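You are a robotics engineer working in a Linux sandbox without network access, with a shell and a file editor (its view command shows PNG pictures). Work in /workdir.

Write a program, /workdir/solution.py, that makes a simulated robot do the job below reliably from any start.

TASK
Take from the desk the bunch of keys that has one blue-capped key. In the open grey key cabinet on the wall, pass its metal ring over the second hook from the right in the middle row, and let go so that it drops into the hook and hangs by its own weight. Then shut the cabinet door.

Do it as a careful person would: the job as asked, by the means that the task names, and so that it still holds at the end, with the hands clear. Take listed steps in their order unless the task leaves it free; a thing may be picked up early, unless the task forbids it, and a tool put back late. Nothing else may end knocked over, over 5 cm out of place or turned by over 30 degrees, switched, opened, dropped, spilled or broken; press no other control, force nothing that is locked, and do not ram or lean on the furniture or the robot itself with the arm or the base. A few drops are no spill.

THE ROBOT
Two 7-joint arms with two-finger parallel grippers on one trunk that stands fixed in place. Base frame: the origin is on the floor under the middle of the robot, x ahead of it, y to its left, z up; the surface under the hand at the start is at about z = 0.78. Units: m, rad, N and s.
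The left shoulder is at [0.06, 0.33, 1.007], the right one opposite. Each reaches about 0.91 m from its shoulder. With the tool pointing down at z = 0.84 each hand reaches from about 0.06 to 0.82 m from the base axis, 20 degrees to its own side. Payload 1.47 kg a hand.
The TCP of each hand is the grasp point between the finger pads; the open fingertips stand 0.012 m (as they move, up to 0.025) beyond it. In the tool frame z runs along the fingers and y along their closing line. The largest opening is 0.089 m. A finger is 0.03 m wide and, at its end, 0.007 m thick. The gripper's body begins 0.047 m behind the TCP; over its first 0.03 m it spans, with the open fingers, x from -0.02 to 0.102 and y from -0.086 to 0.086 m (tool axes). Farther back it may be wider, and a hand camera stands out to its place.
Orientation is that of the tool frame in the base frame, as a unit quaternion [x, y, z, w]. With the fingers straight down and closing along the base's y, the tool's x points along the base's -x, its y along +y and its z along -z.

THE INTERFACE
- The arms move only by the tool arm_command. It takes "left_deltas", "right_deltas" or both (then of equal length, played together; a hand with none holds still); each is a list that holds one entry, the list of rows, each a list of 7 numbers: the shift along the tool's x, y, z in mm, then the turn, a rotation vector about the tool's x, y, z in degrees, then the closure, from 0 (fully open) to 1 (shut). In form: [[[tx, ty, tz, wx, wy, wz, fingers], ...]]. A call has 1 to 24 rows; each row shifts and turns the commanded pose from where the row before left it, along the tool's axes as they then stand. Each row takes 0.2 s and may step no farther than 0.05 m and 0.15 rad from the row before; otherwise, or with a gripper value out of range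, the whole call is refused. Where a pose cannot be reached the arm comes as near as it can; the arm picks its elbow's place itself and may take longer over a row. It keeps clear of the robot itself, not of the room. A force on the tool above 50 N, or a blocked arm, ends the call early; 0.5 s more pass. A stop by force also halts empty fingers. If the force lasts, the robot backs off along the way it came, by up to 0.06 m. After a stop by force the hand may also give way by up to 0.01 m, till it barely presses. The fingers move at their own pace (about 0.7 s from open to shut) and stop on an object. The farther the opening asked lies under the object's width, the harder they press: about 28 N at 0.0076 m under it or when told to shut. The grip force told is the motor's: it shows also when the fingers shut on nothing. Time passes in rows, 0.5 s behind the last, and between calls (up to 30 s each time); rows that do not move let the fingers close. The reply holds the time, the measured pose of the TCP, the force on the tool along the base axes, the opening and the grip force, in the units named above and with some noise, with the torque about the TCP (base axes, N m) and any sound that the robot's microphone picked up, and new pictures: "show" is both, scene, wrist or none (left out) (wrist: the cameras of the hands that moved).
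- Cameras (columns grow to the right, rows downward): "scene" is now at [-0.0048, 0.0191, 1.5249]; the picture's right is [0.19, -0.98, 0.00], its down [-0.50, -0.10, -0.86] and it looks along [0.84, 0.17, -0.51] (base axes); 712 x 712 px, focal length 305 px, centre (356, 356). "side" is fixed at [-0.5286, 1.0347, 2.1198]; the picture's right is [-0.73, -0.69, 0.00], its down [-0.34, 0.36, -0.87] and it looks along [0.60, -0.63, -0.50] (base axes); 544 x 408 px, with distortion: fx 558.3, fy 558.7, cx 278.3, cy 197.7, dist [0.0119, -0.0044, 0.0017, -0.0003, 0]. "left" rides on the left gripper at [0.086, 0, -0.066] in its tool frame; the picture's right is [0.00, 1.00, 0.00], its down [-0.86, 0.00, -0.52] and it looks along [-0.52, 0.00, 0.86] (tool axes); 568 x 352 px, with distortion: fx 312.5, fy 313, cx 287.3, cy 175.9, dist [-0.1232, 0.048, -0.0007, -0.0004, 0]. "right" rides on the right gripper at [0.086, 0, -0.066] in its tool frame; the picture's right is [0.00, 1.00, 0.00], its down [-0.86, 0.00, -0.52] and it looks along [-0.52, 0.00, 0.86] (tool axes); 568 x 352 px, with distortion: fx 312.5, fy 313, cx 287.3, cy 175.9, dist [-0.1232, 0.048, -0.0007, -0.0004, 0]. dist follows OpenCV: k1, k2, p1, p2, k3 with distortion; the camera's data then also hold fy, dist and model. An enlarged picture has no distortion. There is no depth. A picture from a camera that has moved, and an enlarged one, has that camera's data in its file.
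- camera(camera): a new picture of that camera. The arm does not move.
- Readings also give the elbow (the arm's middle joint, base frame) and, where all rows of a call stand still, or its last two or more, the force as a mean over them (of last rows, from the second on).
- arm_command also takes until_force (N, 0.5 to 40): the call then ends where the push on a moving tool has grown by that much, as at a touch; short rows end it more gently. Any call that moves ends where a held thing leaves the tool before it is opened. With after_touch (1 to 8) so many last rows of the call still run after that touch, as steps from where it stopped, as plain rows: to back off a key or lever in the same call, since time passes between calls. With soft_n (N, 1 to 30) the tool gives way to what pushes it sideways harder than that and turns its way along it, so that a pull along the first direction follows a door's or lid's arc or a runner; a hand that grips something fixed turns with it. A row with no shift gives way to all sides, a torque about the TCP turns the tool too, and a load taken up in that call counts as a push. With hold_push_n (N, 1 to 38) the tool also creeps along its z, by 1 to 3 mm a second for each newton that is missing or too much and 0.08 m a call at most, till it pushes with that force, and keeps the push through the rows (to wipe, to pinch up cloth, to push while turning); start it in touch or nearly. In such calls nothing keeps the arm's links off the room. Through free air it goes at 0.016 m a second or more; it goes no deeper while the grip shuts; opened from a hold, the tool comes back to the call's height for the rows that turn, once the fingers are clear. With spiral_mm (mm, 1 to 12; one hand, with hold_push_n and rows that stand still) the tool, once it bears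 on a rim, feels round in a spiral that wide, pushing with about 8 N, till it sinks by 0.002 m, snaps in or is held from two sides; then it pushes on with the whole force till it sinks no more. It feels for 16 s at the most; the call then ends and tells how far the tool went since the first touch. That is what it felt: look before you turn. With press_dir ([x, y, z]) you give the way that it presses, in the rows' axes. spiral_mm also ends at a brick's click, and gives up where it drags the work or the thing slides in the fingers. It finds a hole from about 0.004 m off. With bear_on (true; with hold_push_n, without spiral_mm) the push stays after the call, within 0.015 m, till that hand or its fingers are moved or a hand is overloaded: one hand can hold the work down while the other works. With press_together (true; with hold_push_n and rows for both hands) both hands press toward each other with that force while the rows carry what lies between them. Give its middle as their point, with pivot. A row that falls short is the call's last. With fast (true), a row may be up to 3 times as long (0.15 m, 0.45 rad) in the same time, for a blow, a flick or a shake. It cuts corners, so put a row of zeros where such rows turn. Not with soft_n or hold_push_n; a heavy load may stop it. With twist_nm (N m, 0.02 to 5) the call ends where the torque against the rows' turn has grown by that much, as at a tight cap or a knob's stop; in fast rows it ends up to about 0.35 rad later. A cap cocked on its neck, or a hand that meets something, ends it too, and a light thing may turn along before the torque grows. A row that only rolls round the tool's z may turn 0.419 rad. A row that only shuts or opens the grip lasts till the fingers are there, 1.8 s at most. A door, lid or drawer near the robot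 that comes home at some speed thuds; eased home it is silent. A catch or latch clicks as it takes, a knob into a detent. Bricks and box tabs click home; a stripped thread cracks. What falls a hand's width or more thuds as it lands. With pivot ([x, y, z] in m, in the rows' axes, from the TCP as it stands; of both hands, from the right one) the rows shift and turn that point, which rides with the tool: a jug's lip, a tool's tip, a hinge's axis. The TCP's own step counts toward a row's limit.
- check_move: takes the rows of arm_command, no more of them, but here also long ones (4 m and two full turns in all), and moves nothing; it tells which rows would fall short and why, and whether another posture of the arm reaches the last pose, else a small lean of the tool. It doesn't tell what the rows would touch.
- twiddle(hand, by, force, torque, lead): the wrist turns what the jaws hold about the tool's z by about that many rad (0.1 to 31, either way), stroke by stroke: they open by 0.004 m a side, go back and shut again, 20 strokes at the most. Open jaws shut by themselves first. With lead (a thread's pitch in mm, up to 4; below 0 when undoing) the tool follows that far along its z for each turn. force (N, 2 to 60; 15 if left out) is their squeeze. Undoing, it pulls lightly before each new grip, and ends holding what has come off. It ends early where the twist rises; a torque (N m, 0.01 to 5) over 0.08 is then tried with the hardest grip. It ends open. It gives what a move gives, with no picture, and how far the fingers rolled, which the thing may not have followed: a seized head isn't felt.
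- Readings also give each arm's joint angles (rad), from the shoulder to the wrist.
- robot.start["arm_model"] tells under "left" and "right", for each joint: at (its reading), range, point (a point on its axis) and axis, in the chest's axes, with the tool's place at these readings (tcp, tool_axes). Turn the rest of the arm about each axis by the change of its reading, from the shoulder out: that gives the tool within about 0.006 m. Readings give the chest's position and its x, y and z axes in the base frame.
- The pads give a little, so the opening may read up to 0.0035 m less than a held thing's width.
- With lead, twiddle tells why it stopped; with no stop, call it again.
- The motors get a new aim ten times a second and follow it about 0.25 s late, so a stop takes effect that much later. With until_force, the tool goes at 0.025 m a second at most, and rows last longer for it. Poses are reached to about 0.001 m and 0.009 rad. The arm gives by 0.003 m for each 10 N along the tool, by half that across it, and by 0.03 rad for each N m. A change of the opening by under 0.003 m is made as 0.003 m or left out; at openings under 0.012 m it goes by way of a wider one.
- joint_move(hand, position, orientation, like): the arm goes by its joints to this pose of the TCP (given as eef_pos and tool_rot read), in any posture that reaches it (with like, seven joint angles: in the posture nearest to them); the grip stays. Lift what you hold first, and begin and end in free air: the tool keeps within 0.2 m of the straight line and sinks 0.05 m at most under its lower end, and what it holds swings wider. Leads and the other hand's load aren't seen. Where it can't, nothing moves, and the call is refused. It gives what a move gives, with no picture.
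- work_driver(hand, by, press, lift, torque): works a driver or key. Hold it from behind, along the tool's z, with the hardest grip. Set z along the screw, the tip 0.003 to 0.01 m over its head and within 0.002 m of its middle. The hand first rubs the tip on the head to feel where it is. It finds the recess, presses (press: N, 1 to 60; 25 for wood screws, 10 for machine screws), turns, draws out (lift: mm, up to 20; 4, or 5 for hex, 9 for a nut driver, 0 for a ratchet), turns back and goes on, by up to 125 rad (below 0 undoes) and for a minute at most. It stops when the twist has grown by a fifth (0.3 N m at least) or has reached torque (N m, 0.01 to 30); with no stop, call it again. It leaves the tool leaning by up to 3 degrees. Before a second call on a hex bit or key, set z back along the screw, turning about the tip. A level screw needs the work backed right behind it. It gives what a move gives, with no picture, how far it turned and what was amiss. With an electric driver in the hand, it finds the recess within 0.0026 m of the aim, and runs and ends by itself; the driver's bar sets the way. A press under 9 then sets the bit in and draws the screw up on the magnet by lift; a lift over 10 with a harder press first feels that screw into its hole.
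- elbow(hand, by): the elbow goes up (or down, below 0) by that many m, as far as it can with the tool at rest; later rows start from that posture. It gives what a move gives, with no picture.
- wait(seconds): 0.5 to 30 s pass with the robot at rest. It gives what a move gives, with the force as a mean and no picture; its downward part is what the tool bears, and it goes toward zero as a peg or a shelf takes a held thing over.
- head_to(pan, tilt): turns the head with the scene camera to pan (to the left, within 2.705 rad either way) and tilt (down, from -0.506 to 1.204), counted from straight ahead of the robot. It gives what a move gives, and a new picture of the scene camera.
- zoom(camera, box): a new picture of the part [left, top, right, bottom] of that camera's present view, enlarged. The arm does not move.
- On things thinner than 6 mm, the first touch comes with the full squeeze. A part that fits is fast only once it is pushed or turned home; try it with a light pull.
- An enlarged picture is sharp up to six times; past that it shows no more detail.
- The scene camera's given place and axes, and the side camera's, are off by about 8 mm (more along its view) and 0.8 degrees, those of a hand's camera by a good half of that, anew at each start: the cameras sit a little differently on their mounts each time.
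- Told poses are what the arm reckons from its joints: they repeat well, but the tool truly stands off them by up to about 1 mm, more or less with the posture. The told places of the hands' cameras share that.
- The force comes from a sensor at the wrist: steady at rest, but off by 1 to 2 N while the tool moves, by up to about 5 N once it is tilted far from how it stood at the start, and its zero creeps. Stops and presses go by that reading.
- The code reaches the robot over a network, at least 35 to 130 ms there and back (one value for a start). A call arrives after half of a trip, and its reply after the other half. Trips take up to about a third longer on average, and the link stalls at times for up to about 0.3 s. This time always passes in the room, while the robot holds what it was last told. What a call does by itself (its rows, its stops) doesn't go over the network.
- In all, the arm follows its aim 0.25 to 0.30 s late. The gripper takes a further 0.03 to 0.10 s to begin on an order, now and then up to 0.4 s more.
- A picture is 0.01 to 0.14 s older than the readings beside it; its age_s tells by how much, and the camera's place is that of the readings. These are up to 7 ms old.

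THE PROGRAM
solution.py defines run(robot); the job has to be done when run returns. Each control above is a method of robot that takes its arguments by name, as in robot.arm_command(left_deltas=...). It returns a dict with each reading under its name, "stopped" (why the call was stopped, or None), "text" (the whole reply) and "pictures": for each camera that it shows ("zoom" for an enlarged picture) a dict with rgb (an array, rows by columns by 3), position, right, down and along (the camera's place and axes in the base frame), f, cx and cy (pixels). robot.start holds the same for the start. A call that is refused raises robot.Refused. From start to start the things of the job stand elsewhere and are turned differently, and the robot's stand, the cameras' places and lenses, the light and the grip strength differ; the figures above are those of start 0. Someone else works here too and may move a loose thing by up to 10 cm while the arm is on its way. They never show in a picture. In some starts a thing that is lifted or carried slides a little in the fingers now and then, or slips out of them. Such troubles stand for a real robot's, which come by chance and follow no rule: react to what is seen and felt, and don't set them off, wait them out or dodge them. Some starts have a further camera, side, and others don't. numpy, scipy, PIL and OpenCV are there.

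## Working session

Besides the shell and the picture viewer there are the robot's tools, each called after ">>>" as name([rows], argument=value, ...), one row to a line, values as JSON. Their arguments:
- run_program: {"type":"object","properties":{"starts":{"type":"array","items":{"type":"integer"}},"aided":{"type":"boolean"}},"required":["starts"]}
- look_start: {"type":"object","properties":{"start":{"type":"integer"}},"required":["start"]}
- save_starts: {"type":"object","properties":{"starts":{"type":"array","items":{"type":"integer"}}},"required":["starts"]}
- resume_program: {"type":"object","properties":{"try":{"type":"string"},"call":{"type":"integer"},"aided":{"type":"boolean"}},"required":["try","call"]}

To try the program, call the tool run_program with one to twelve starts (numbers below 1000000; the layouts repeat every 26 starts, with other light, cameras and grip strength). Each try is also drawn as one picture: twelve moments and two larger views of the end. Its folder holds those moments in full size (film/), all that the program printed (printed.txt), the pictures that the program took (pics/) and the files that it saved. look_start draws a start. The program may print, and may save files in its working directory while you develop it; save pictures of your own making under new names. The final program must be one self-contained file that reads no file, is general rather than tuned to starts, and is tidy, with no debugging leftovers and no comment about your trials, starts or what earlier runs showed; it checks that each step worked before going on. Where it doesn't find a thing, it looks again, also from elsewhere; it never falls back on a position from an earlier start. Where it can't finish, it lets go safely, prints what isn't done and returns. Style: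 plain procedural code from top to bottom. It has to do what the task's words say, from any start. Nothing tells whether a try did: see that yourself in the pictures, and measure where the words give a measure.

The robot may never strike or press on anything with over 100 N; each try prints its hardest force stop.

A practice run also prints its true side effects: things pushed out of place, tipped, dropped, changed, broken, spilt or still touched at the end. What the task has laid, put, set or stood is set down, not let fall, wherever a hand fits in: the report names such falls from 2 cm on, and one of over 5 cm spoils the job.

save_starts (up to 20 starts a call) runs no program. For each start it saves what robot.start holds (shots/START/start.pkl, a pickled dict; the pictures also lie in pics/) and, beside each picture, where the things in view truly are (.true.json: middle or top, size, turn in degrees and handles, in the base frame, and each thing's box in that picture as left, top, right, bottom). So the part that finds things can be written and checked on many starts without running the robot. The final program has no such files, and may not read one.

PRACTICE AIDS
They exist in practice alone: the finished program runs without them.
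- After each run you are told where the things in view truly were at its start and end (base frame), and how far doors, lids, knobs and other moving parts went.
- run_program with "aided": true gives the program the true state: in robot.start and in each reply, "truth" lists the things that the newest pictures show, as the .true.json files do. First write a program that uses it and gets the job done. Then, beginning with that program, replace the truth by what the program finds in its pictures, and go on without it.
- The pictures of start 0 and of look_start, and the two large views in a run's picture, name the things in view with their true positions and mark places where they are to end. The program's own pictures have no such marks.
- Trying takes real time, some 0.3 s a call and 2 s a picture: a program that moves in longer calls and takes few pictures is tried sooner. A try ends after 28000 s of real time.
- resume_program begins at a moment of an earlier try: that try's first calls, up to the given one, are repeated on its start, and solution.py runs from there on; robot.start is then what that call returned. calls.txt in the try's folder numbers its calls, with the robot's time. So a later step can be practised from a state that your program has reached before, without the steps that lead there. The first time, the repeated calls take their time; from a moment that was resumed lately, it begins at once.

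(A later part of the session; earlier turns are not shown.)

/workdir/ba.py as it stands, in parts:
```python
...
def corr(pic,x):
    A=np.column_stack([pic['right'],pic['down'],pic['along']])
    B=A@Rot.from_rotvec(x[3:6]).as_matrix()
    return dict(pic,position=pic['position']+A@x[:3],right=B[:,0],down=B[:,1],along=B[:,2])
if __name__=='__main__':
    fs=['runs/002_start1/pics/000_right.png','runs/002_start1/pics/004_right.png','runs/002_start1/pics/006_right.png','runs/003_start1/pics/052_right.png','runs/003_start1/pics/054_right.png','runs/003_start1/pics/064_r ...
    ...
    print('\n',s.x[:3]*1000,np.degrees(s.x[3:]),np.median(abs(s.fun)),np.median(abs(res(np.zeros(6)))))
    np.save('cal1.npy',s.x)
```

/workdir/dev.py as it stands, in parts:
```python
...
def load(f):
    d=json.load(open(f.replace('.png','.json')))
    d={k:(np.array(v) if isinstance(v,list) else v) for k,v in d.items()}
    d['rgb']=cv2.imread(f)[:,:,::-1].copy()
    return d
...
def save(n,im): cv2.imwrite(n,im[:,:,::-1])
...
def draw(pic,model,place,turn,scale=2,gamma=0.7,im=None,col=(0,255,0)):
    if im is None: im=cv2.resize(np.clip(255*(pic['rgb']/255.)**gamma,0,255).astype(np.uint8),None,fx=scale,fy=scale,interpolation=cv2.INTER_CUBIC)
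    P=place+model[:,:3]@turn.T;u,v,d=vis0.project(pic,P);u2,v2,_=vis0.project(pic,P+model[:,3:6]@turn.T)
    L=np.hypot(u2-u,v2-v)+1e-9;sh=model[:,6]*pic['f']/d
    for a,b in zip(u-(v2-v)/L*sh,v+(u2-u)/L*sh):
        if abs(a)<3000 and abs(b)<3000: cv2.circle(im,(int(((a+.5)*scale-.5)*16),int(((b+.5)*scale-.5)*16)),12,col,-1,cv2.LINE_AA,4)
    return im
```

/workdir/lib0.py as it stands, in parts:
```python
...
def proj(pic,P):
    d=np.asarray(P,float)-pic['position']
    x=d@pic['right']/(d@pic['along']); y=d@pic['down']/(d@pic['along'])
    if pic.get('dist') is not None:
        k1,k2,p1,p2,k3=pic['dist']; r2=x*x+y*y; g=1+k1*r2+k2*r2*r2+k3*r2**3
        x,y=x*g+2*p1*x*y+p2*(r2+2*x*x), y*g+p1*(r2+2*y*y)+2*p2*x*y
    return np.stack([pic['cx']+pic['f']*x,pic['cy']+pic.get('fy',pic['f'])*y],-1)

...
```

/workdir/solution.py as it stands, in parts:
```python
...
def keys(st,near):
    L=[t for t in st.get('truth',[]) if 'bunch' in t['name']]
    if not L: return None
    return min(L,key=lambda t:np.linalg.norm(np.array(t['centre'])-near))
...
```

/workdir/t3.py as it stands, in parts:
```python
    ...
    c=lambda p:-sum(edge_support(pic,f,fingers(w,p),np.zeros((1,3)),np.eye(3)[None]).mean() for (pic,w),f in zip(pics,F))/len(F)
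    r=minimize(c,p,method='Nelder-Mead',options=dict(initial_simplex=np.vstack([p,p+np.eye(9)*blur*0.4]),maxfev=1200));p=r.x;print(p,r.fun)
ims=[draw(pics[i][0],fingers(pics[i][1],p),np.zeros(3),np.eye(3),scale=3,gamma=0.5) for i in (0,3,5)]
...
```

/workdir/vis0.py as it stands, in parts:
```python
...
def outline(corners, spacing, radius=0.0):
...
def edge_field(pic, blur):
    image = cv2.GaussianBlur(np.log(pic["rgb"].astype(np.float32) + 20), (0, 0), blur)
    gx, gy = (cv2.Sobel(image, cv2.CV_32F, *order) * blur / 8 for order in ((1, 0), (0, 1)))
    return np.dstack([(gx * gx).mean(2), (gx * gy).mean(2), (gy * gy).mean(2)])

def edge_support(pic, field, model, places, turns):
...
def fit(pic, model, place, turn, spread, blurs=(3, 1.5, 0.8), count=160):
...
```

View /workdir/v/m.jpg

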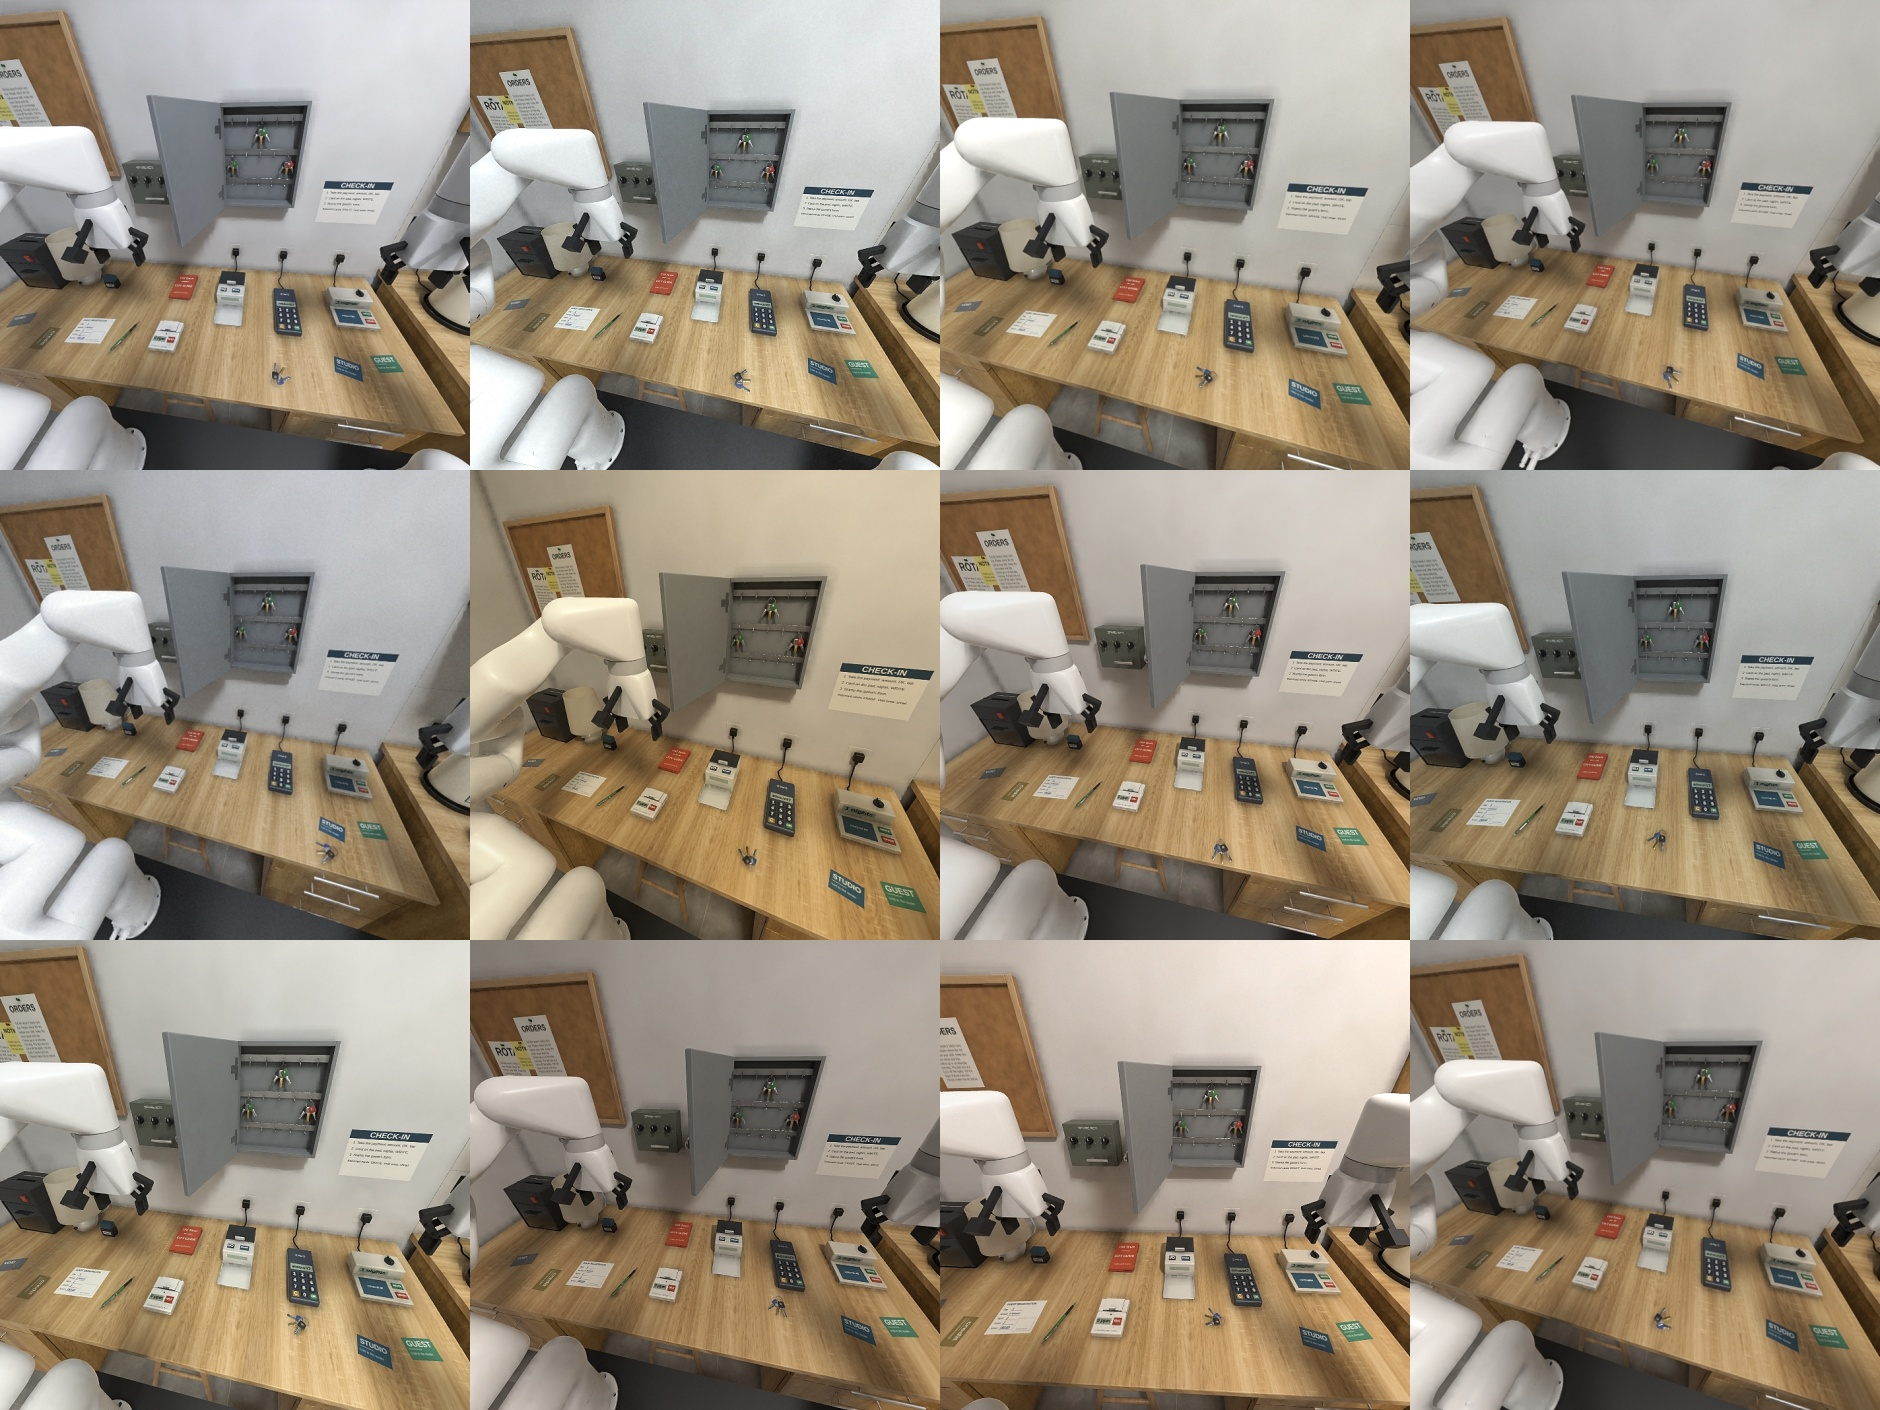

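```bash
cd /workdir && cp solution.py proto.py && cat lib0.py > solution.py && cat >> solution.py <<'E'
def run(robot):
    st=robot.start
    T={t['name']:t for t in st['truth']}
    K=np.array(T['bunch of keys']['centre']); H=np.array(T['middle fourth key hook']['top'])
    pic=st['pictures']['scene']
    u,v=proj(pic,K); robot.zoom(camera='scene',box=[int(u-60),int(v-60),int(u+60),int(v+60)])
    u,v=proj(pic,H+[-0.1,0.13,0]); robot.zoom(camera='scene',box=[int(u-160),int(v-160),int(u+160),int(v+160)])
    st=robot.head_to(pan=0.1,tilt=0.2); pic=st['pictures']['scene']
    u,v=proj(pic,H+[0,0.05,0]); robot.zoom(camera='scene',box=[int(u-90),int(v-90),int(u+90),int(v+90)])
    print(st['head pan, tilt'],pic['position'],pic['along'],pic.keys())
E
```

```text
(no output)
```

>>> run_program(starts=[1,5,6,10], aided=true)

```text
start 1: the program ran to its end; ended at 2 s after 4 calls; force stops 0; side effects: none; picture: runs/007_start1/film.png
truly, at the start (base frame, m): bunch of keys middle [0.289, -0.099, 0.783], turned -39.0 degrees; middle fourth key hook top [0.766, -0.053, 1.388], turned -90.0 degrees; key cabinet door middle [0.563, 0.18, 1.38], turned to 105.0 degrees (shut 0.0, open 105.0); right code wheel middle [0.713, 0.39, 1.308], turned to 0.0 degrees (shut 0.0, open 300.0); middle code wheel middle [0.713, 0.45, 1.308], turned to 0.0 degrees (shut 0.0, open 300.0); key safe door middle [0.723, 0.449, 1.283], turned to 0.0 degrees (shut 0.0, open 110.0); alarm test key middle [0.355, 0.302, 0.806], slid to -0.0 (shut 0.0, open 0.002); alarm battery flap middle [0.407, 0.33, 0.805], turned to -0.0 degrees (shut 0.0, open 110.0); left code wheel middle [0.713, 0.51, 1.308], turned to 0.0 degrees (shut 0.0, open 300.0); carbon monoxide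 alarm middle [0.375, 0.33, 0.792], turned -90.0 degrees; alkaline battery middle [0.399, 0.328, 0.791], turned -90.0 degrees; key card middle [0.34, -0.34, 0.781], turned -104.0 degrees
truly, at the end (base frame, m): bunch of keys middle [0.289, -0.099, 0.783], turned -39.0 degrees; middle fourth key hook top [0.766, -0.053, 1.388], turned -90.0 degrees; key cabinet door middle [0.563, 0.18, 1.38], turned to 105.0 degrees (shut 0.0, open 105.0); right code wheel middle [0.713, 0.39, 1.308], turned to 0.0 degrees (shut 0.0, open 300.0); middle code wheel middle [0.713, 0.45, 1.308], turned to 0.0 degrees (shut 0.0, open 300.0); key safe door middle [0.723, 0.449, 1.283], turned to 0.0 degrees (shut 0.0, open 110.0); alarm test key middle [0.355, 0.302, 0.806], slid to -0.0 (shut 0.0, open 0.002); alarm battery flap middle [0.407, 0.33, 0.805], turned to -0.0 degrees (shut 0.0, open 110.0); left code wheel middle [0.713, 0.51, 1.308], turned to 0.0 degrees (shut 0.0, open 300.0); carbon monoxide alarm middle [0.375, 0.33, 0.792], turned -90.0 degrees; alkaline battery middle [0.399, 0.328, 0.791], turned -90.0 degrees; key card middle [0.34, -0.34, 0.781], turned -104.0 degrees
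truly, parts that move: key cabinet door turns from 0 (shut) to 105 (open) degrees: 105 at the start, 105 to 105 on the way, 105 at the end; right code wheel turns from 0 (shut) to 300 (open) degrees: 0 at the start, 0 to 0 on the way, 0 at the end; middle code wheel turns from 0 (shut) to 300 (open) degrees: 0 at the start, 0 to 0 on the way, 0 at the end; key safe door turns from 0 (shut) to 110 (open) degrees: 0 at the start, 0 to 0 on the way, 0 at the end; alarm test key slides from 0 (shut) to 2 (open) mm: -0 at the start, -0 to -0 on the way, -0 at the end; alarm battery flap turns from 0 (shut) to 110 (open) degrees: -0 at the start, -0 to -0 on the way, -0 at the end; left code wheel turns from 0 (shut) to 300 (open) degrees: 0 at the start, 0 to 0 on the way, 0 at the end
[0.099, 0.202] [1.0000e-03 1.0200e-02 1.5593e+00] [ 0.9748  0.0968 -0.2011] dict_keys(['position', 'right', 'down', 'along', 'f', 'cx', 'cy', 'age_s', 'rgb'])

start 5: the program ran to its end; ended at 2 s after 4 calls; force stops 0; side effects: none; picture: runs/007_start5/film.png
truly, at the start (base frame, m): bunch of keys middle [0.311, -0.211, 0.783], turned 104.0 degrees; middle fourth key hook top [0.816, 0.047, 1.388], turned -90.0 degrees; key cabinet door middle [0.613, 0.28, 1.38], turned to 105.0 degrees (shut 0.0, open 105.0); alarm test key middle [0.405, 0.402, 0.806], slid to -0.0 (shut 0.0, open 0.002)
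truly, at the end (base frame, m): bunch of keys middle [0.311, -0.211, 0.783], turned 104.0 degrees; middle fourth key hook top [0.816, 0.047, 1.388], turned -90.0 degrees; key cabinet door middle [0.613, 0.28, 1.38], turned to 105.0 degrees (shut 0.0, open 105.0); alarm test key middle [0.405, 0.402, 0.806], slid to -0.0 (shut 0.0, open 0.002)
truly, parts that move: key cabinet door turns from 0 (shut) to 105 (open) degrees: 105 at the start, 105 to 105 on the way, 105 at the end; alarm test key slides from 0 (shut) to 2 (open) mm: -0 at the start, -0 to -0 on the way, -0 at the end
[0.099, 0.202] [1.0000e-03 1.0300e-02 1.5594e+00] [ 0.9748  0.0969 -0.2008] dict_keys(['position', 'right', 'down', 'along', 'f', 'cx', 'cy', 'age_s', 'rgb'])

start 6: the program ran to its end; ended at 2 s after 4 calls; force stops 0; side effects: none; picture: runs/007_start6/film.png
truly, at the start (base frame, m): bunch of keys middle [0.369, 0.032, 0.783], turned 19.0 degrees; middle fourth key hook top [0.816, 0.047, 1.388], turned -90.0 degrees; key cabinet door middle [0.613, 0.28, 1.38], turned to 105.0 degrees (shut 0.0, open 105.0); alarm test key middle [0.405, 0.402, 0.806], slid to -0.0 (shut 0.0, open 0.002)
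truly, at the end (base frame, m): bunch of keys middle [0.369, 0.032, 0.783], turned 19.0 degrees; middle fourth key hook top [0.816, 0.047, 1.388], turned -90.0 degrees; key cabinet door middle [0.613, 0.28, 1.38], turned to 105.0 degrees (shut 0.0, open 105.0); alarm test key middle [0.405, 0.402, 0.806], slid to -0.0 (shut 0.0, open 0.002)
truly, parts that move: key cabinet door turns from 0 (shut) to 105 (open) degrees: 105 at the start, 105 to 105 on the way, 105 at the end; alarm test key slides from 0 (shut) to 2 (open) mm: -0 at the start, -0 to -0 on the way, -0 at the end
[0.098, 0.202] [1.0000e-03 1.0200e-02 1.5594e+00] [ 0.975   0.096  -0.2003] dict_keys(['position', 'right', 'down', 'along', 'f', 'cx', 'cy', 'age_s', 'rgb'])

start 10: the program ran to its end; ended at 2 s after 4 calls; force stops 0; side effects: none; picture: runs/007_start10/film.png
truly, at the start (base frame, m): bunch of keys middle [0.369, -0.194, 0.783], turned 160.0 degrees; middle fourth key hook top [0.766, -0.153, 1.388], turned -90.0 degrees; key cabinet door middle [0.563, 0.08, 1.38], turned to 105.0 degrees (shut 0.0, open 105.0); middle code wheel middle [0.713, 0.35, 1.308], turned to 0.0 degrees (shut 0.0, open 300.0); right code wheel middle [0.713, 0.29, 1.308], turned to 0.0 degrees (shut 0.0, open 300.0); key safe door middle [0.723, 0.349, 1.283], turned to 0.0 degrees (shut 0.0, open 110.0); left code wheel middle [0.713, 0.41, 1.308], turned to 0.0 degrees (shut 0.0, open 300.0); terminal OK key middle [0.449, -0.279, 0.816], slid to -0.0 (shut 0.0, open 0.002); terminal 0 key middle [0.449, -0.25, 0.816], slid to -0.0 (shut 0.0, open 0.002); terminal 9 key middle [0.474, -0.279, 0.816], slid to -0.0 (shut 0.0, open 0.002); alarm battery flap middle [0.407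, 0.23, 0.805], turned to -0.0 degrees (shut 0.0, open 110.0); alarm test key middle [0.355, 0.202, 0.806], slid to -0.0 (shut 0.0, open 0.002); terminal C key middle [0.449, -0.221, 0.816], slid to -0.0 (shut 0.0, open 0.002); terminal 8 key middle [0.474, -0.25, 0.816], slid to -0.0 (shut 0.0, open 0.002)
truly, at the end (base frame, m): bunch of keys middle [0.369, -0.194, 0.783], turned 160.0 degrees; middle fourth key hook top [0.766, -0.153, 1.388], turned -90.0 degrees; key cabinet door middle [0.563, 0.08, 1.38], turned to 105.0 degrees (shut 0.0, open 105.0); middle code wheel middle [0.713, 0.35, 1.308], turned to 0.0 degrees (shut 0.0, open 300.0); right code wheel middle [0.713, 0.29, 1.308], turned to 0.0 degrees (shut 0.0, open 300.0); key safe door middle [0.723, 0.349, 1.283], turned to 0.0 degrees (shut 0.0, open 110.0); left code wheel middle [0.713, 0.41, 1.308], turned to 0.0 degrees (shut 0.0, open 300.0); terminal OK key middle [0.449, -0.279, 0.816], slid to -0.0 (shut 0.0, open 0.002); terminal 0 key middle [0.449, -0.25, 0.816], slid to -0.0 (shut 0.0, open 0.002); terminal 9 key middle [0.474, -0.279, 0.816], slid to -0.0 (shut 0.0, open 0.002); alarm battery flap middle [0.407, 0.23, 0.805], turned to -0.0 degrees (shut 0.0, open 110.0); alarm test key middle [0.355, 0.202, 0.806], slid to -0.0 (shut 0.0, open 0.002); terminal C key middle [0.449, -0.221, 0.816], slid to -0.0 (shut 0.0, open 0.002); terminal 8 key middle [0.474, -0.25, 0.816], slid to -0.0 (shut 0.0, open 0.002)
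truly, parts that move: key cabinet door turns from 0 (shut) to 105 (open) degrees: 105 at the start, 105 to 105 on the way, 105 at the end; middle code wheel turns from 0 (shut) to 300 (open) degrees: 0 at the start, 0 to 0 on the way, 0 at the end; right code wheel turns from 0 (shut) to 300 (open) degrees: 0 at the start, 0 to 0 on the way, 0 at the end; key safe door turns from 0 (shut) to 110 (open) degrees: 0 at the start, 0 to 0 on the way, 0 at the end; left code wheel turns from 0 (shut) to 300 (open) degrees: 0 at the start, 0 to 0 on the way, 0 at the end; terminal OK key slides from 0 (shut) to 2 (open) mm: -0 at the start, -0 to -0 on the way, -0 at the end; terminal 0 key slides from 0 (shut) to 2 (open) mm: -0 at the start, -0 to -0 on the way, -0 at the end; terminal 9 key slides from 0 (shut) to 2 (open) mm: -0 at the start, -0 to -0 on the way, -0 at the end
[0.099, 0.201] [9.0000e-04 1.0300e-02 1.5595e+00] [ 0.975   0.0981 -0.1995] dict_keys(['position', 'right', 'down', 'along', 'f', 'cx', 'cy', 'age_s', 'rgb'])
```

```bash
cd /workdir && ls runs/007_start1/pics; python3 - <<'E'
import cv2,numpy as np,glob
rows=[]
for s in (1,5,6,10):
    fs=sorted(glob.glob(f'runs/007_start{s}/pics/*zoom.png'))
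    rows.append(np.vstack([cv2.resize(cv2.imread(f),(480,480),interpolation=cv2.INTER_AREA) for f in fs]))
cv2.imwrite('v/m.jpg',np.hstack(rows))
E
```

```text
000_left.json
000_left.png
000_right.json
000_right.png
000_scene.json
000_scene.png
000_side.json
000_side.png
001_zoom.json
001_zoom.png
002_zoom.json
002_zoom.png
003_scene.json
003_scene.png
004_zoom.json
004_zoom.png
```

View /workdir/v/m.jpg

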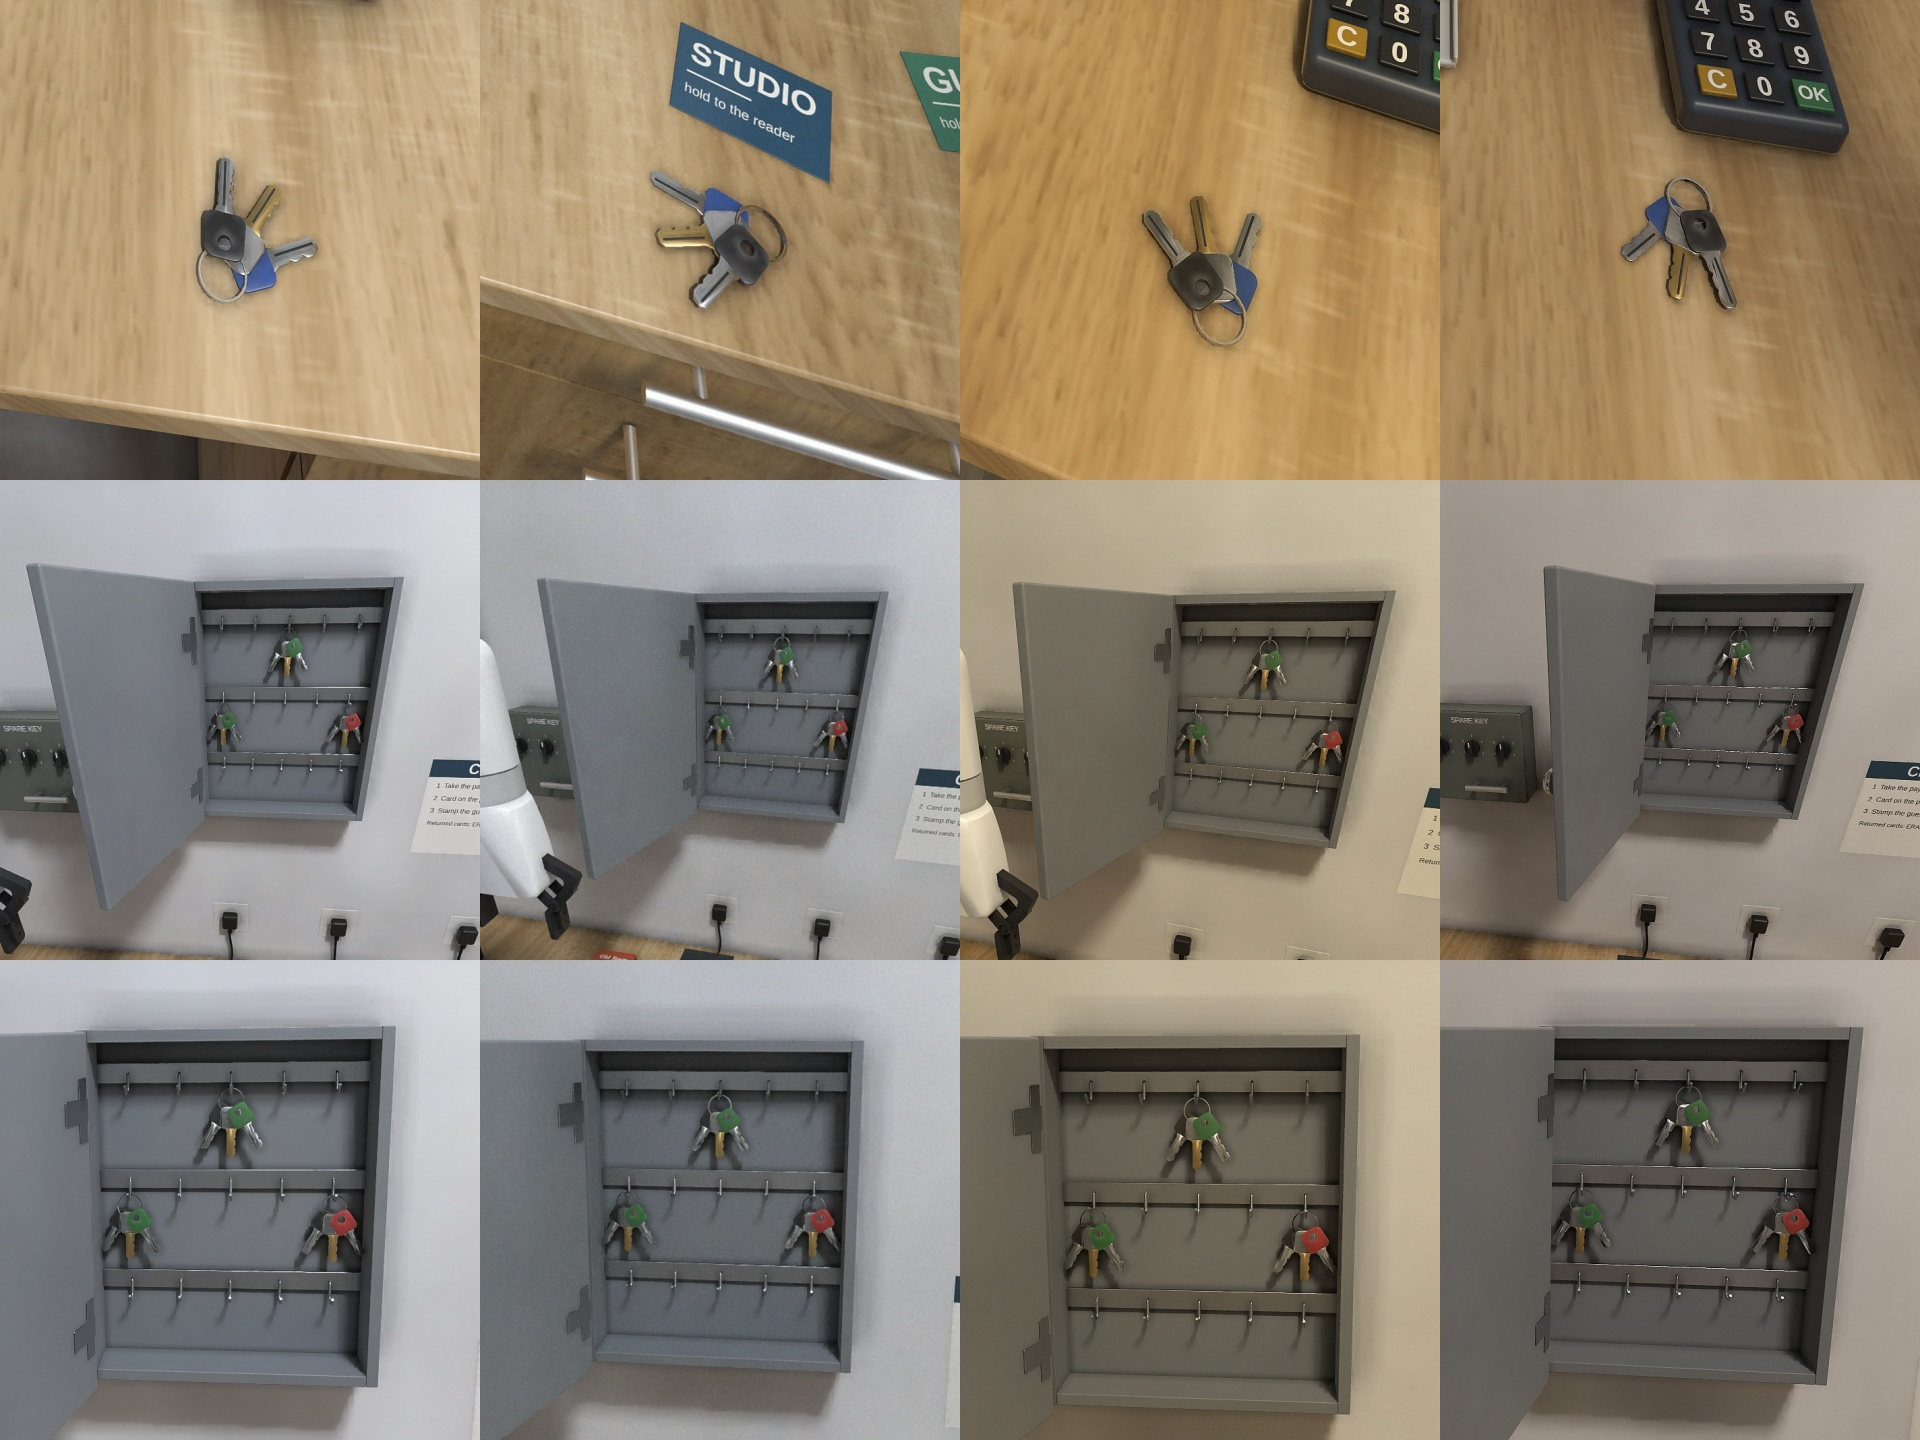

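```bash
cd /workdir && cat > t4.py <<'E'
from ba import *
from vis0 import *
import time
from scipy.optimize import minimize
def cab(p,hooks=True,sp=6):
    fx,bx,top,bot,t,rx=p
    c=52.5
    L=[outline([(fx,c+150,top),(fx,c-150,top),(fx,c-150,bot),(fx,c+150,bot)],sp),
       outline([(fx,c+150-t,top-t),(fx,c-150+t,top-t),(fx,c-150+t,bot+t),(fx,c+150-t,bot+t)],sp),
       outline([(bx,c-150+t,0),(bx,c-150+t,bot+t),(bx,c+150-t,bot+t)],sp)]
    for z in (110,0,-110):
        for e in (7,27): L.append(outline([(rx,c+136,z+e),(rx,c-136,z+e)],sp))
        if hooks:
            for k in range(-1,4): L.append(outline(np.array([(13,0,18),(8,0,17),(8,0,2),(5,0,-1.5),(-5,0,-0.8),(-13.3,0,7.1)])+[0,52.5*k,z],3,1.5))
    return np.vstack(L)
if __name__=='__main__':
  Hs={1:[0.766,-0.053,1.388],5:[0.816,0.047,1.388],6:[0.816,0.047,1.388],10:[0.766,-0.153,1.388]}
  p=np.array([-40,16,172,-188,12,13.])
  S=[(load(f'runs/007_start{s}/pics/{n}_zoom.png'),np.array(Hs[s])) for s in Hs for n in ('002','004')]
  x=np.load('cal1.npy')
  S+=[(corr(load(f'runs/006_start1/pics/{n}_right.png'),x),np.array(Hs[1])) for n in ('023','032')]
  for it in range(3):
    out=[]
    for pic,H in S:
        t=time.time()
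        near=pic['rgb'].shape[0]<500
        r=fit(pic,cab(p),H,np.eye(3),[.003]*3+[.005]*3 if near else [.012,.012,.012,.012,.012,.012],blurs=(3,1.5,1) if near else (8,4,2,1))
        out.append(r)
        if it==2: print((r[0]-H)*1000,np.degrees(Rot.from_matrix(r[1]).as_rotvec()),round(r[2],3),round(time.time()-t,1))
    F=[edge_field(pic,1.2) for pic,H in S]
    c=lambda p:-np.mean([edge_support(pic,f,cab(p),r[0][None],r[1][None]).mean() for (pic,H),f,r in zip(S,F,out)])
    r=minimize(c,p,method='Nelder-Mead',options=dict(initial_simplex=np.vstack([p,p+np.eye(6)*2]),maxfev=250));p=r.x;print(p,r.fun)
  a=draw(S[1][0],cab(p),*out[1][:2],scale=1);b=draw(S[-1][0],cab(p),*out[-1][:2],scale=2)
  save('v/a.png',np.hstack([a[:704],b]))
E
python3 t4.py
```

```text
[ -38.23   14.27  171.74 -189.11   11.62   12.57] -0.28154018415094695
[ -37.17   16.59  171.37 -189.63   11.05   13.2 ] -0.3284666013989803
[ 27.36  -4.72 -26.14] [-0.63  0.62  0.  ] 0.142 0.6
[29.32 12.3  -6.82] [-0.76  0.24 -0.28] 0.253 0.8
[ 6.09 -1.55  3.09] [ 0.14 -0.78  0.18] 0.393 0.7
[ 6.02 -0.95  3.78] [ 0.24 -0.58  0.09] 0.444 0.8
[  7.98   3.81 -11.32] [-0.45  1.7   0.89] 0.42 0.6
[ -8.68   1.97 -29.8 ] [-0.48 -1.31  0.27] 0.234 0.7
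[-0.56 -3.47  9.78] [ 0.18 -0.62 -0.46] 0.425 1.1
[-1.62 -2.4   8.02] [ 0.12 -0.9  -0.5 ] 0.485 1.0
[0.97 0.32 0.11] [-0.23 -0.1  -0.11] 0.189 0.8
[0.69 0.95 0.  ] [-0.18 -0.03 -0.17] 0.219 0.5
[ -36.68   17.33  171.22 -189.78   11.04   13.4 ] -0.3203995738507955
```

View /workdir/v/a.png

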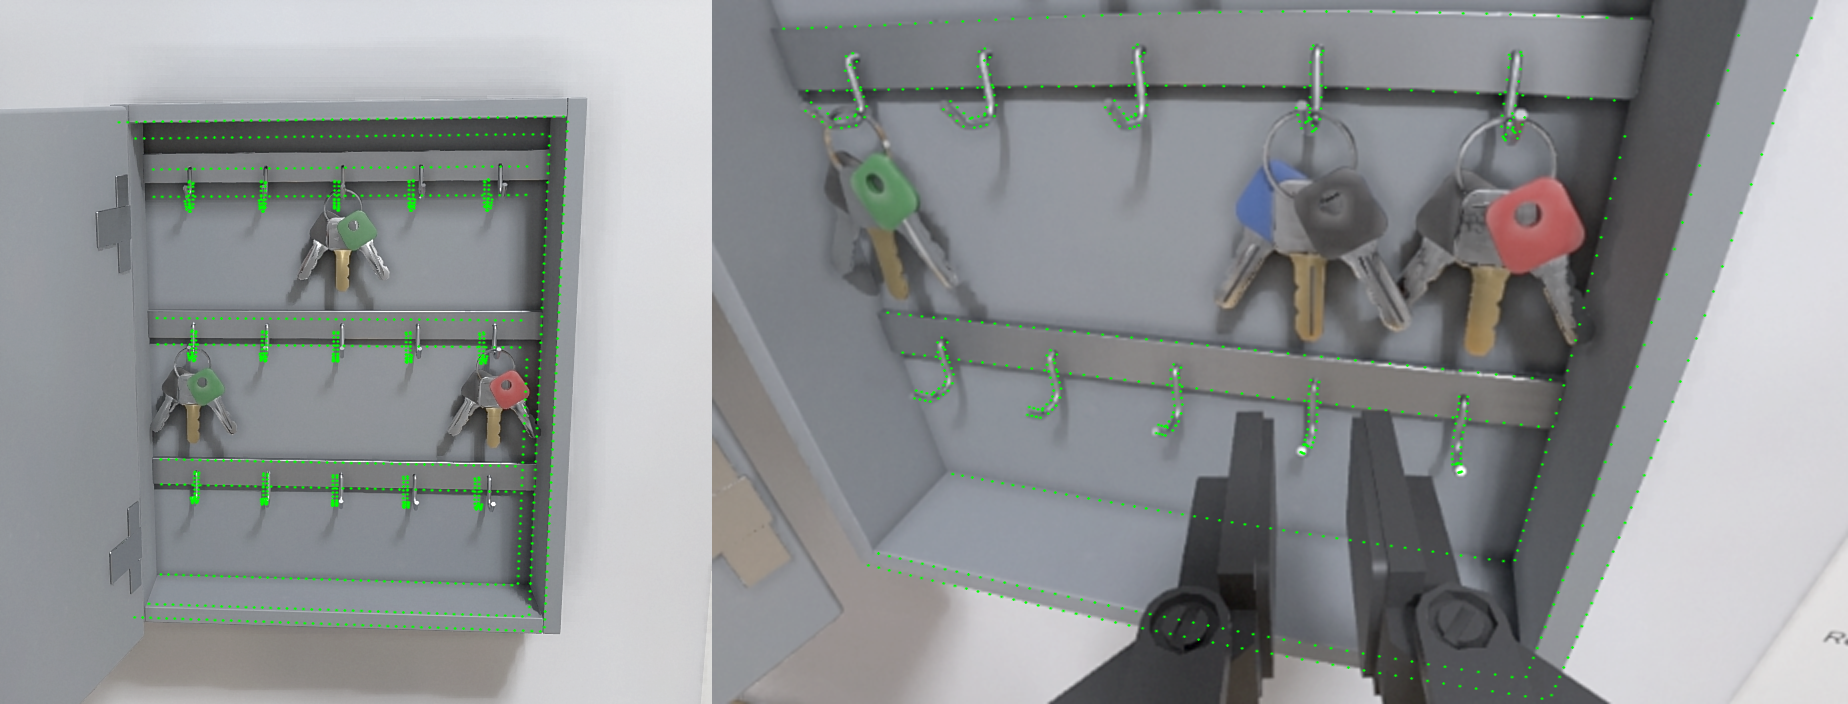

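```bash
cd /workdir && cat > vis1.py <<'E'
import cv2
import numpy as np
from scipy.spatial.transform import Rotation

DESK = 0.78

def about_z(angles):
    return Rotation.from_rotvec(np.multiply.outer(angles, [0, 0, 1])).as_matrix()

def outline(corners, spacing, radius=0.0):
    corners = np.asarray(corners, float)
    along = np.r_[0, np.cumsum(np.linalg.norm(np.diff(corners, axis=0), axis=1))]
    count = max(1, round(along[-1] / spacing))
    at = (np.arange(count) + 0.5) * along[-1] / count
    points, ahead = (np.column_stack([np.interp(s, along, c) for c in corners.T]) for s in (at, at + 0.01))
    sides = (-radius, radius) if radius else (0.0,)
    return np.vstack([np.column_stack([points, (ahead - points) * 100, np.full(count, s)]) for s in sides]) / 1000

def project(pic, points):
    d = points - pic["position"]
    depth = np.maximum(d @ pic["along"], 1e-3)
    x, y = d @ pic["right"] / depth, d @ pic["down"] / depth
    if pic.get("dist") is not None:
        k1, k2, p1, p2, k3 = pic["dist"]
        r2 = np.minimum(x * x + y * y, 2.0)
        gain = 1 + r2 * (k1 + r2 * (k2 + r2 * k3))
        x, y = (x * gain + 2 * p1 * x * y + p2 * (r2 + 2 * x * x),
                y * gain + 2 * p2 * x * y + p1 * (r2 + 2 * y * y))
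    return pic["cx"] + pic["f"] * x, pic["cy"] + pic.get("fy", pic["f"]) * y, depth

def on_level(pic, u, v, height):
    lens = np.array([[pic["f"], 0, pic["cx"]], [0, pic.get("fy", pic["f"]), pic["cy"]], [0, 0, 1]])
    x, y = cv2.undistortPoints(np.array([[[u, v]]], float), lens, pic.get("dist")).ravel()
    ray = x * pic["right"] + y * pic["down"] + pic["along"]
    return pic["position"] + ray * (height - pic["position"][2]) / min(ray[2], -1e-3)

def sample(image, u, v):
    u, v = (np.clip(np.atleast_2d(a), -9, 9999).astype(np.float32) for a in (u, v))
    return cv2.remap(image, u, v, cv2.INTER_LINEAR)

def edge_field(pic):
    image = cv2.GaussianBlur(np.log(pic["rgb"].astype(np.float32) + 20), (0, 0), 0.8)
    gx, gy = (cv2.Sobel(image, cv2.CV_32F, *order) / 8 for order in ((1, 0), (0, 1)))
    size = np.sqrt((gx * gx + gy * gy).mean(2)) + 1e-6
    scale = size * (1.5 * cv2.GaussianBlur(size, (0, 0), 2.5) + 0.02)
    return np.dstack([(gx * gx - gy * gy).mean(2) / scale, 2 * (gx * gy).mean(2) / scale])

def edges(pic, model, places, turns):
    back = np.swapaxes(turns, -1, -2)
    points = places[..., None, :] + model[:, :3] @ back
    u, v, depth = project(pic, points)
    u2, v2, _ = project(pic, points + model[:, 3:6] @ back)
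    length = np.hypot(u2 - u, v2 - v) + 1e-9
    nu, nv = (v - v2) / length, (u2 - u) / length
    shift = model[:, 6] * pic["f"] / depth
    return u + nu * shift, v + nv * shift, nu, nv

def support(field, u, v, nu, nv):
    found = sample(field, u, v)
    return found[..., 0] * (nu * nu - nv * nv) + found[..., 1] * 2 * nu * nv

def refine(pic, field, model, place, turn, spread, reach):
    step, probes = np.zeros(6), np.vstack([np.zeros(6), 0.01 * np.eye(6)])
    for width in [*np.geomspace(reach, 1, 16), 1, 1, 1]:
        moves = (step + probes) * spread
        places, turns = place + moves[:, :3] @ turn.T, turn @ Rotation.from_rotvec(moves[:, 3:]).as_matrix()
        u, v, nu, nv = edges(pic, model, places, turns)
        slope = 100 * ((u[1:] - u[0]) * nu[0] + (v[1:] - v[0]) * nv[0])
        t = np.linspace(-2.5, 2.5, 31)[:, None] * width
        pull = np.maximum(support(field, u[0] + t * nu[0], v[0] + t * nv[0], nu[0], nv[0]), 0) ** 2
        pull *= np.exp(-0.5 * (t / width) ** 2)
        offset = (pull * t).sum(0) / (pull.sum(0) + 1e-9)
        weighted = slope * pull.max(0) / (pull.max(0) + 0.3) / (2 * width) ** 2
        step += np.linalg.solve(weighted @ slope.T + np.eye(6), weighted @ offset - step)
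    height, width = field.shape[:2]
    seen = (u[0] > 0) & (u[0] < width) & (v[0] > 0) & (v[0] < height)
    score = support(field, u[0], v[0], nu[0], nv[0]).sum() / max(seen.sum(), 0.3 * len(model))
    return score, places[0], turns[0]

def match(pic, model, places, turns, spread, reach, tries=8):
    field = edge_field(pic)
    coarse, sparse = cv2.GaussianBlur(field, (0, 0), reach / 2), model[::max(1, len(model) // 150)]
    places, turns = np.repeat(places, len(turns), axis=0), np.tile(turns, (len(places), 1, 1))
    scores = np.concatenate([support(coarse, *edges(pic, sparse, places[i:i + 999], turns[i:i + 999])).mean(1)
                             for i in range(0, len(places), 999)])
    fits = [refine(pic, field, model, places[i], turns[i], np.array(spread), reach) for i in np.argsort(-scores)[:tries]]
    return max(fits, key=lambda fit: fit[0])

def around(place, extent, pitch):
    axes = [p * np.arange(-round(e / p), round(e / p) + 1) for e, p in np.broadcast(extent, pitch)]
    return place + np.stack(np.meshgrid(*axes), -1).reshape(-1, 3)
E
cat > t4.py <<'E'
from ba import *
from vis1 import *
import time,json
from scipy.optimize import minimize
def cab(p,hooks=True,sp=6):
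    fx,bx,top,bot,t,rx,hw=p
    c=52.5
    L=[outline([(fx,c+hw,top),(fx,c-hw,top),(fx,c-hw,bot),(fx,c+hw,bot)],sp),
       outline([(fx,c+hw-t,top-t),(fx,c-hw+t,top-t),(fx,c-hw+t,bot+t),(fx,c+hw-t,bot+t)],sp),
       outline([(bx,c-hw+t,0),(bx,c-hw+t,bot+t),(bx,c+hw-t,bot+t)],sp)]
    for z in (110,0,-110):
        for e in (7,27): L.append(outline([(rx,c+136,z+e),(rx,c-136,z+e)],sp))
        if hooks:
            for k in range(-1,4): L.append(outline(np.array([(13,0,18),(8,0,17),(8,0,2),(5,0,-1.5),(-5,0,-0.8),(-13.3,0,7.1)])+[0,52.5*k,z],3,1.5))
    return np.vstack(L)
if __name__=='__main__':
  Hs={1:[0.766,-0.053,1.388],5:[0.816,0.047,1.388],6:[0.816,0.047,1.388],10:[0.766,-0.153,1.388]}
  p=np.array([-37,17,171,-189.6,11,13.,150])
  S=[(load(f'runs/007_start{s}/pics/{n}_zoom.png'),np.array(Hs[s])) for s in Hs for n in ('002','004')]
  x=np.load('cal1.npy')
  S+=[(corr(load(f'runs/006_start1/pics/{n}_right.png'),x),np.array(Hs[1])) for n in ('023','032')]
  for it in range(3):
    out=[]
    for pic,H in S:
        t=time.time()
        near=pic['rgb'].shape[0]<500
        r=match(pic,cab(p),around(H,[.03,.03,.03],[.01,.003,.003]),np.eye(3)[None],[.012,.012,.012,.02,.02,.02],6)
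        out.append(r)
        if it==2: print((r[1]-H)*1000,np.degrees(Rot.from_matrix(r[2]).as_rotvec()),round(r[0],3),round(time.time()-t,1))
    F=[edge_field(pic) for pic,H in S]
    c=lambda p:-np.mean([support(f,*edges(pic,cab(p),r[1],r[2])).mean() for (pic,H),f,r in zip(S,F,out)])
    r=minimize(c,p,method='Nelder-Mead',options=dict(initial_simplex=np.vstack([p,p+np.eye(7)*1]),maxfev=250));p=r.x;print(p,r.fun)
  a=draw(S[1][0],cab(p),*out[1][1:],scale=1);b=draw(S[-1][0],cab(p),*out[-1][1:],scale=2)
  save('v/a.png',np.hstack([a[:704],b]))
  for s in range(13):
    pic=load(f'shots/{s}/pics/000_scene.png');T={x['name']:x for x in json.load(open(f'shots/{s}/pics/000_scene.true.json'))['things']};H=np.array(T['middle fourth key hook']['top'])
    t=time.time()
    r=match(pic,cab(p,False,12),around(np.array([0.8,0,1.38]),[.2,.35,.15],[.025,.008,.008]),np.eye(3)[None],[.015,.012,.012,.02,.02,.03],3)
    print(s,(r[1]-H)*1000,np.degrees(Rot.from_matrix(r[2]).as_rotvec()),round(r[0],3),round(time.time()-t,1))
E
python3 t4.py
```

```text
[ -36.97   17.49  171.06 -189.66   11.11   12.39  149.99] -0.6730406691359125
[ -37.03   17.45  171.   -189.64   11.1    12.18  149.91] -0.6753429714623376
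[-3.18 12.73  7.87] [-0.67 -0.77  0.57] 0.748 0.2
[-2.7   7.89  5.44] [-0.83 -0.8   0.23] 0.808 0.2
[ 5.78 -1.54  3.24] [ 0.18 -0.56 -0.12] 0.663 0.3
[ 6.02 -0.83  4.1 ] [ 0.21 -0.44  0.04] 0.738 0.3
[  4.7    3.81 -10.63] [-0.56  0.72  0.55] 0.773 0.2
[  0.97   1.43 -11.02] [-0.38  0.8   0.51] 0.8 0.2
[-1.39 -2.99 10.09] [ 0.17 -0.77 -0.42] 0.752 0.2
[-1.72 -2.42  8.37] [ 0.15 -0.8  -0.35] 0.824 0.3
[0.87 0.48 0.47] [-0.26 -0.06 -0.19] 0.464 0.4
[0.61 1.08 0.35] [-0.25 -0.15 -0.12] 0.531 0.3
[ -37.07   17.36  170.95 -189.62   11.08   12.12  149.83] -0.6760759887609039
0 [14.63  0.32  6.33] [ 0.23  0.01 -0.33] 0.86 0.8
1 [ 1.25 12.35  8.12] [-0.55  0.    0.22] 0.822 1.3
2 [16.14 11.24 -2.51] [-0.02  0.27  0.48] 0.876 0.9
3 [22.74 -0.84 14.9 ] [ 0.17 -0.17 -1.01] 0.844 0.9
4 [12.18  3.72 -0.71] [ 0.05 -0.4  -0.39] 0.756 0.8
5 [ 7.71 -1.38  3.97] [ 0.08 -0.23 -0.72] 0.749 0.9
6 [  5.33   3.41 -10.04] [-0.63  0.68 -0.64] 0.869 0.8
7 [ 1.59 -1.6  -0.81] [ 0.06 -0.05  0.14] 0.86 0.7
8 [18.18  3.62 -6.42] [-0.59  0.08  0.31] 0.894 0.7
9 [-10.17  10.01   0.67] [ 0.34 -0.28  0.58] 0.977 0.9
10 [ 4.33 -4.65 10.42] [ 0.28  0.08 -0.01] 0.859 0.8
11 [ 15.39   7.6  -16.46] [0.18 0.72 0.41] 0.907 1.2
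12 [ 1.94 -2.4  14.83] [ 0.43 -0.25  0.3 ] 0.772 0.8
```

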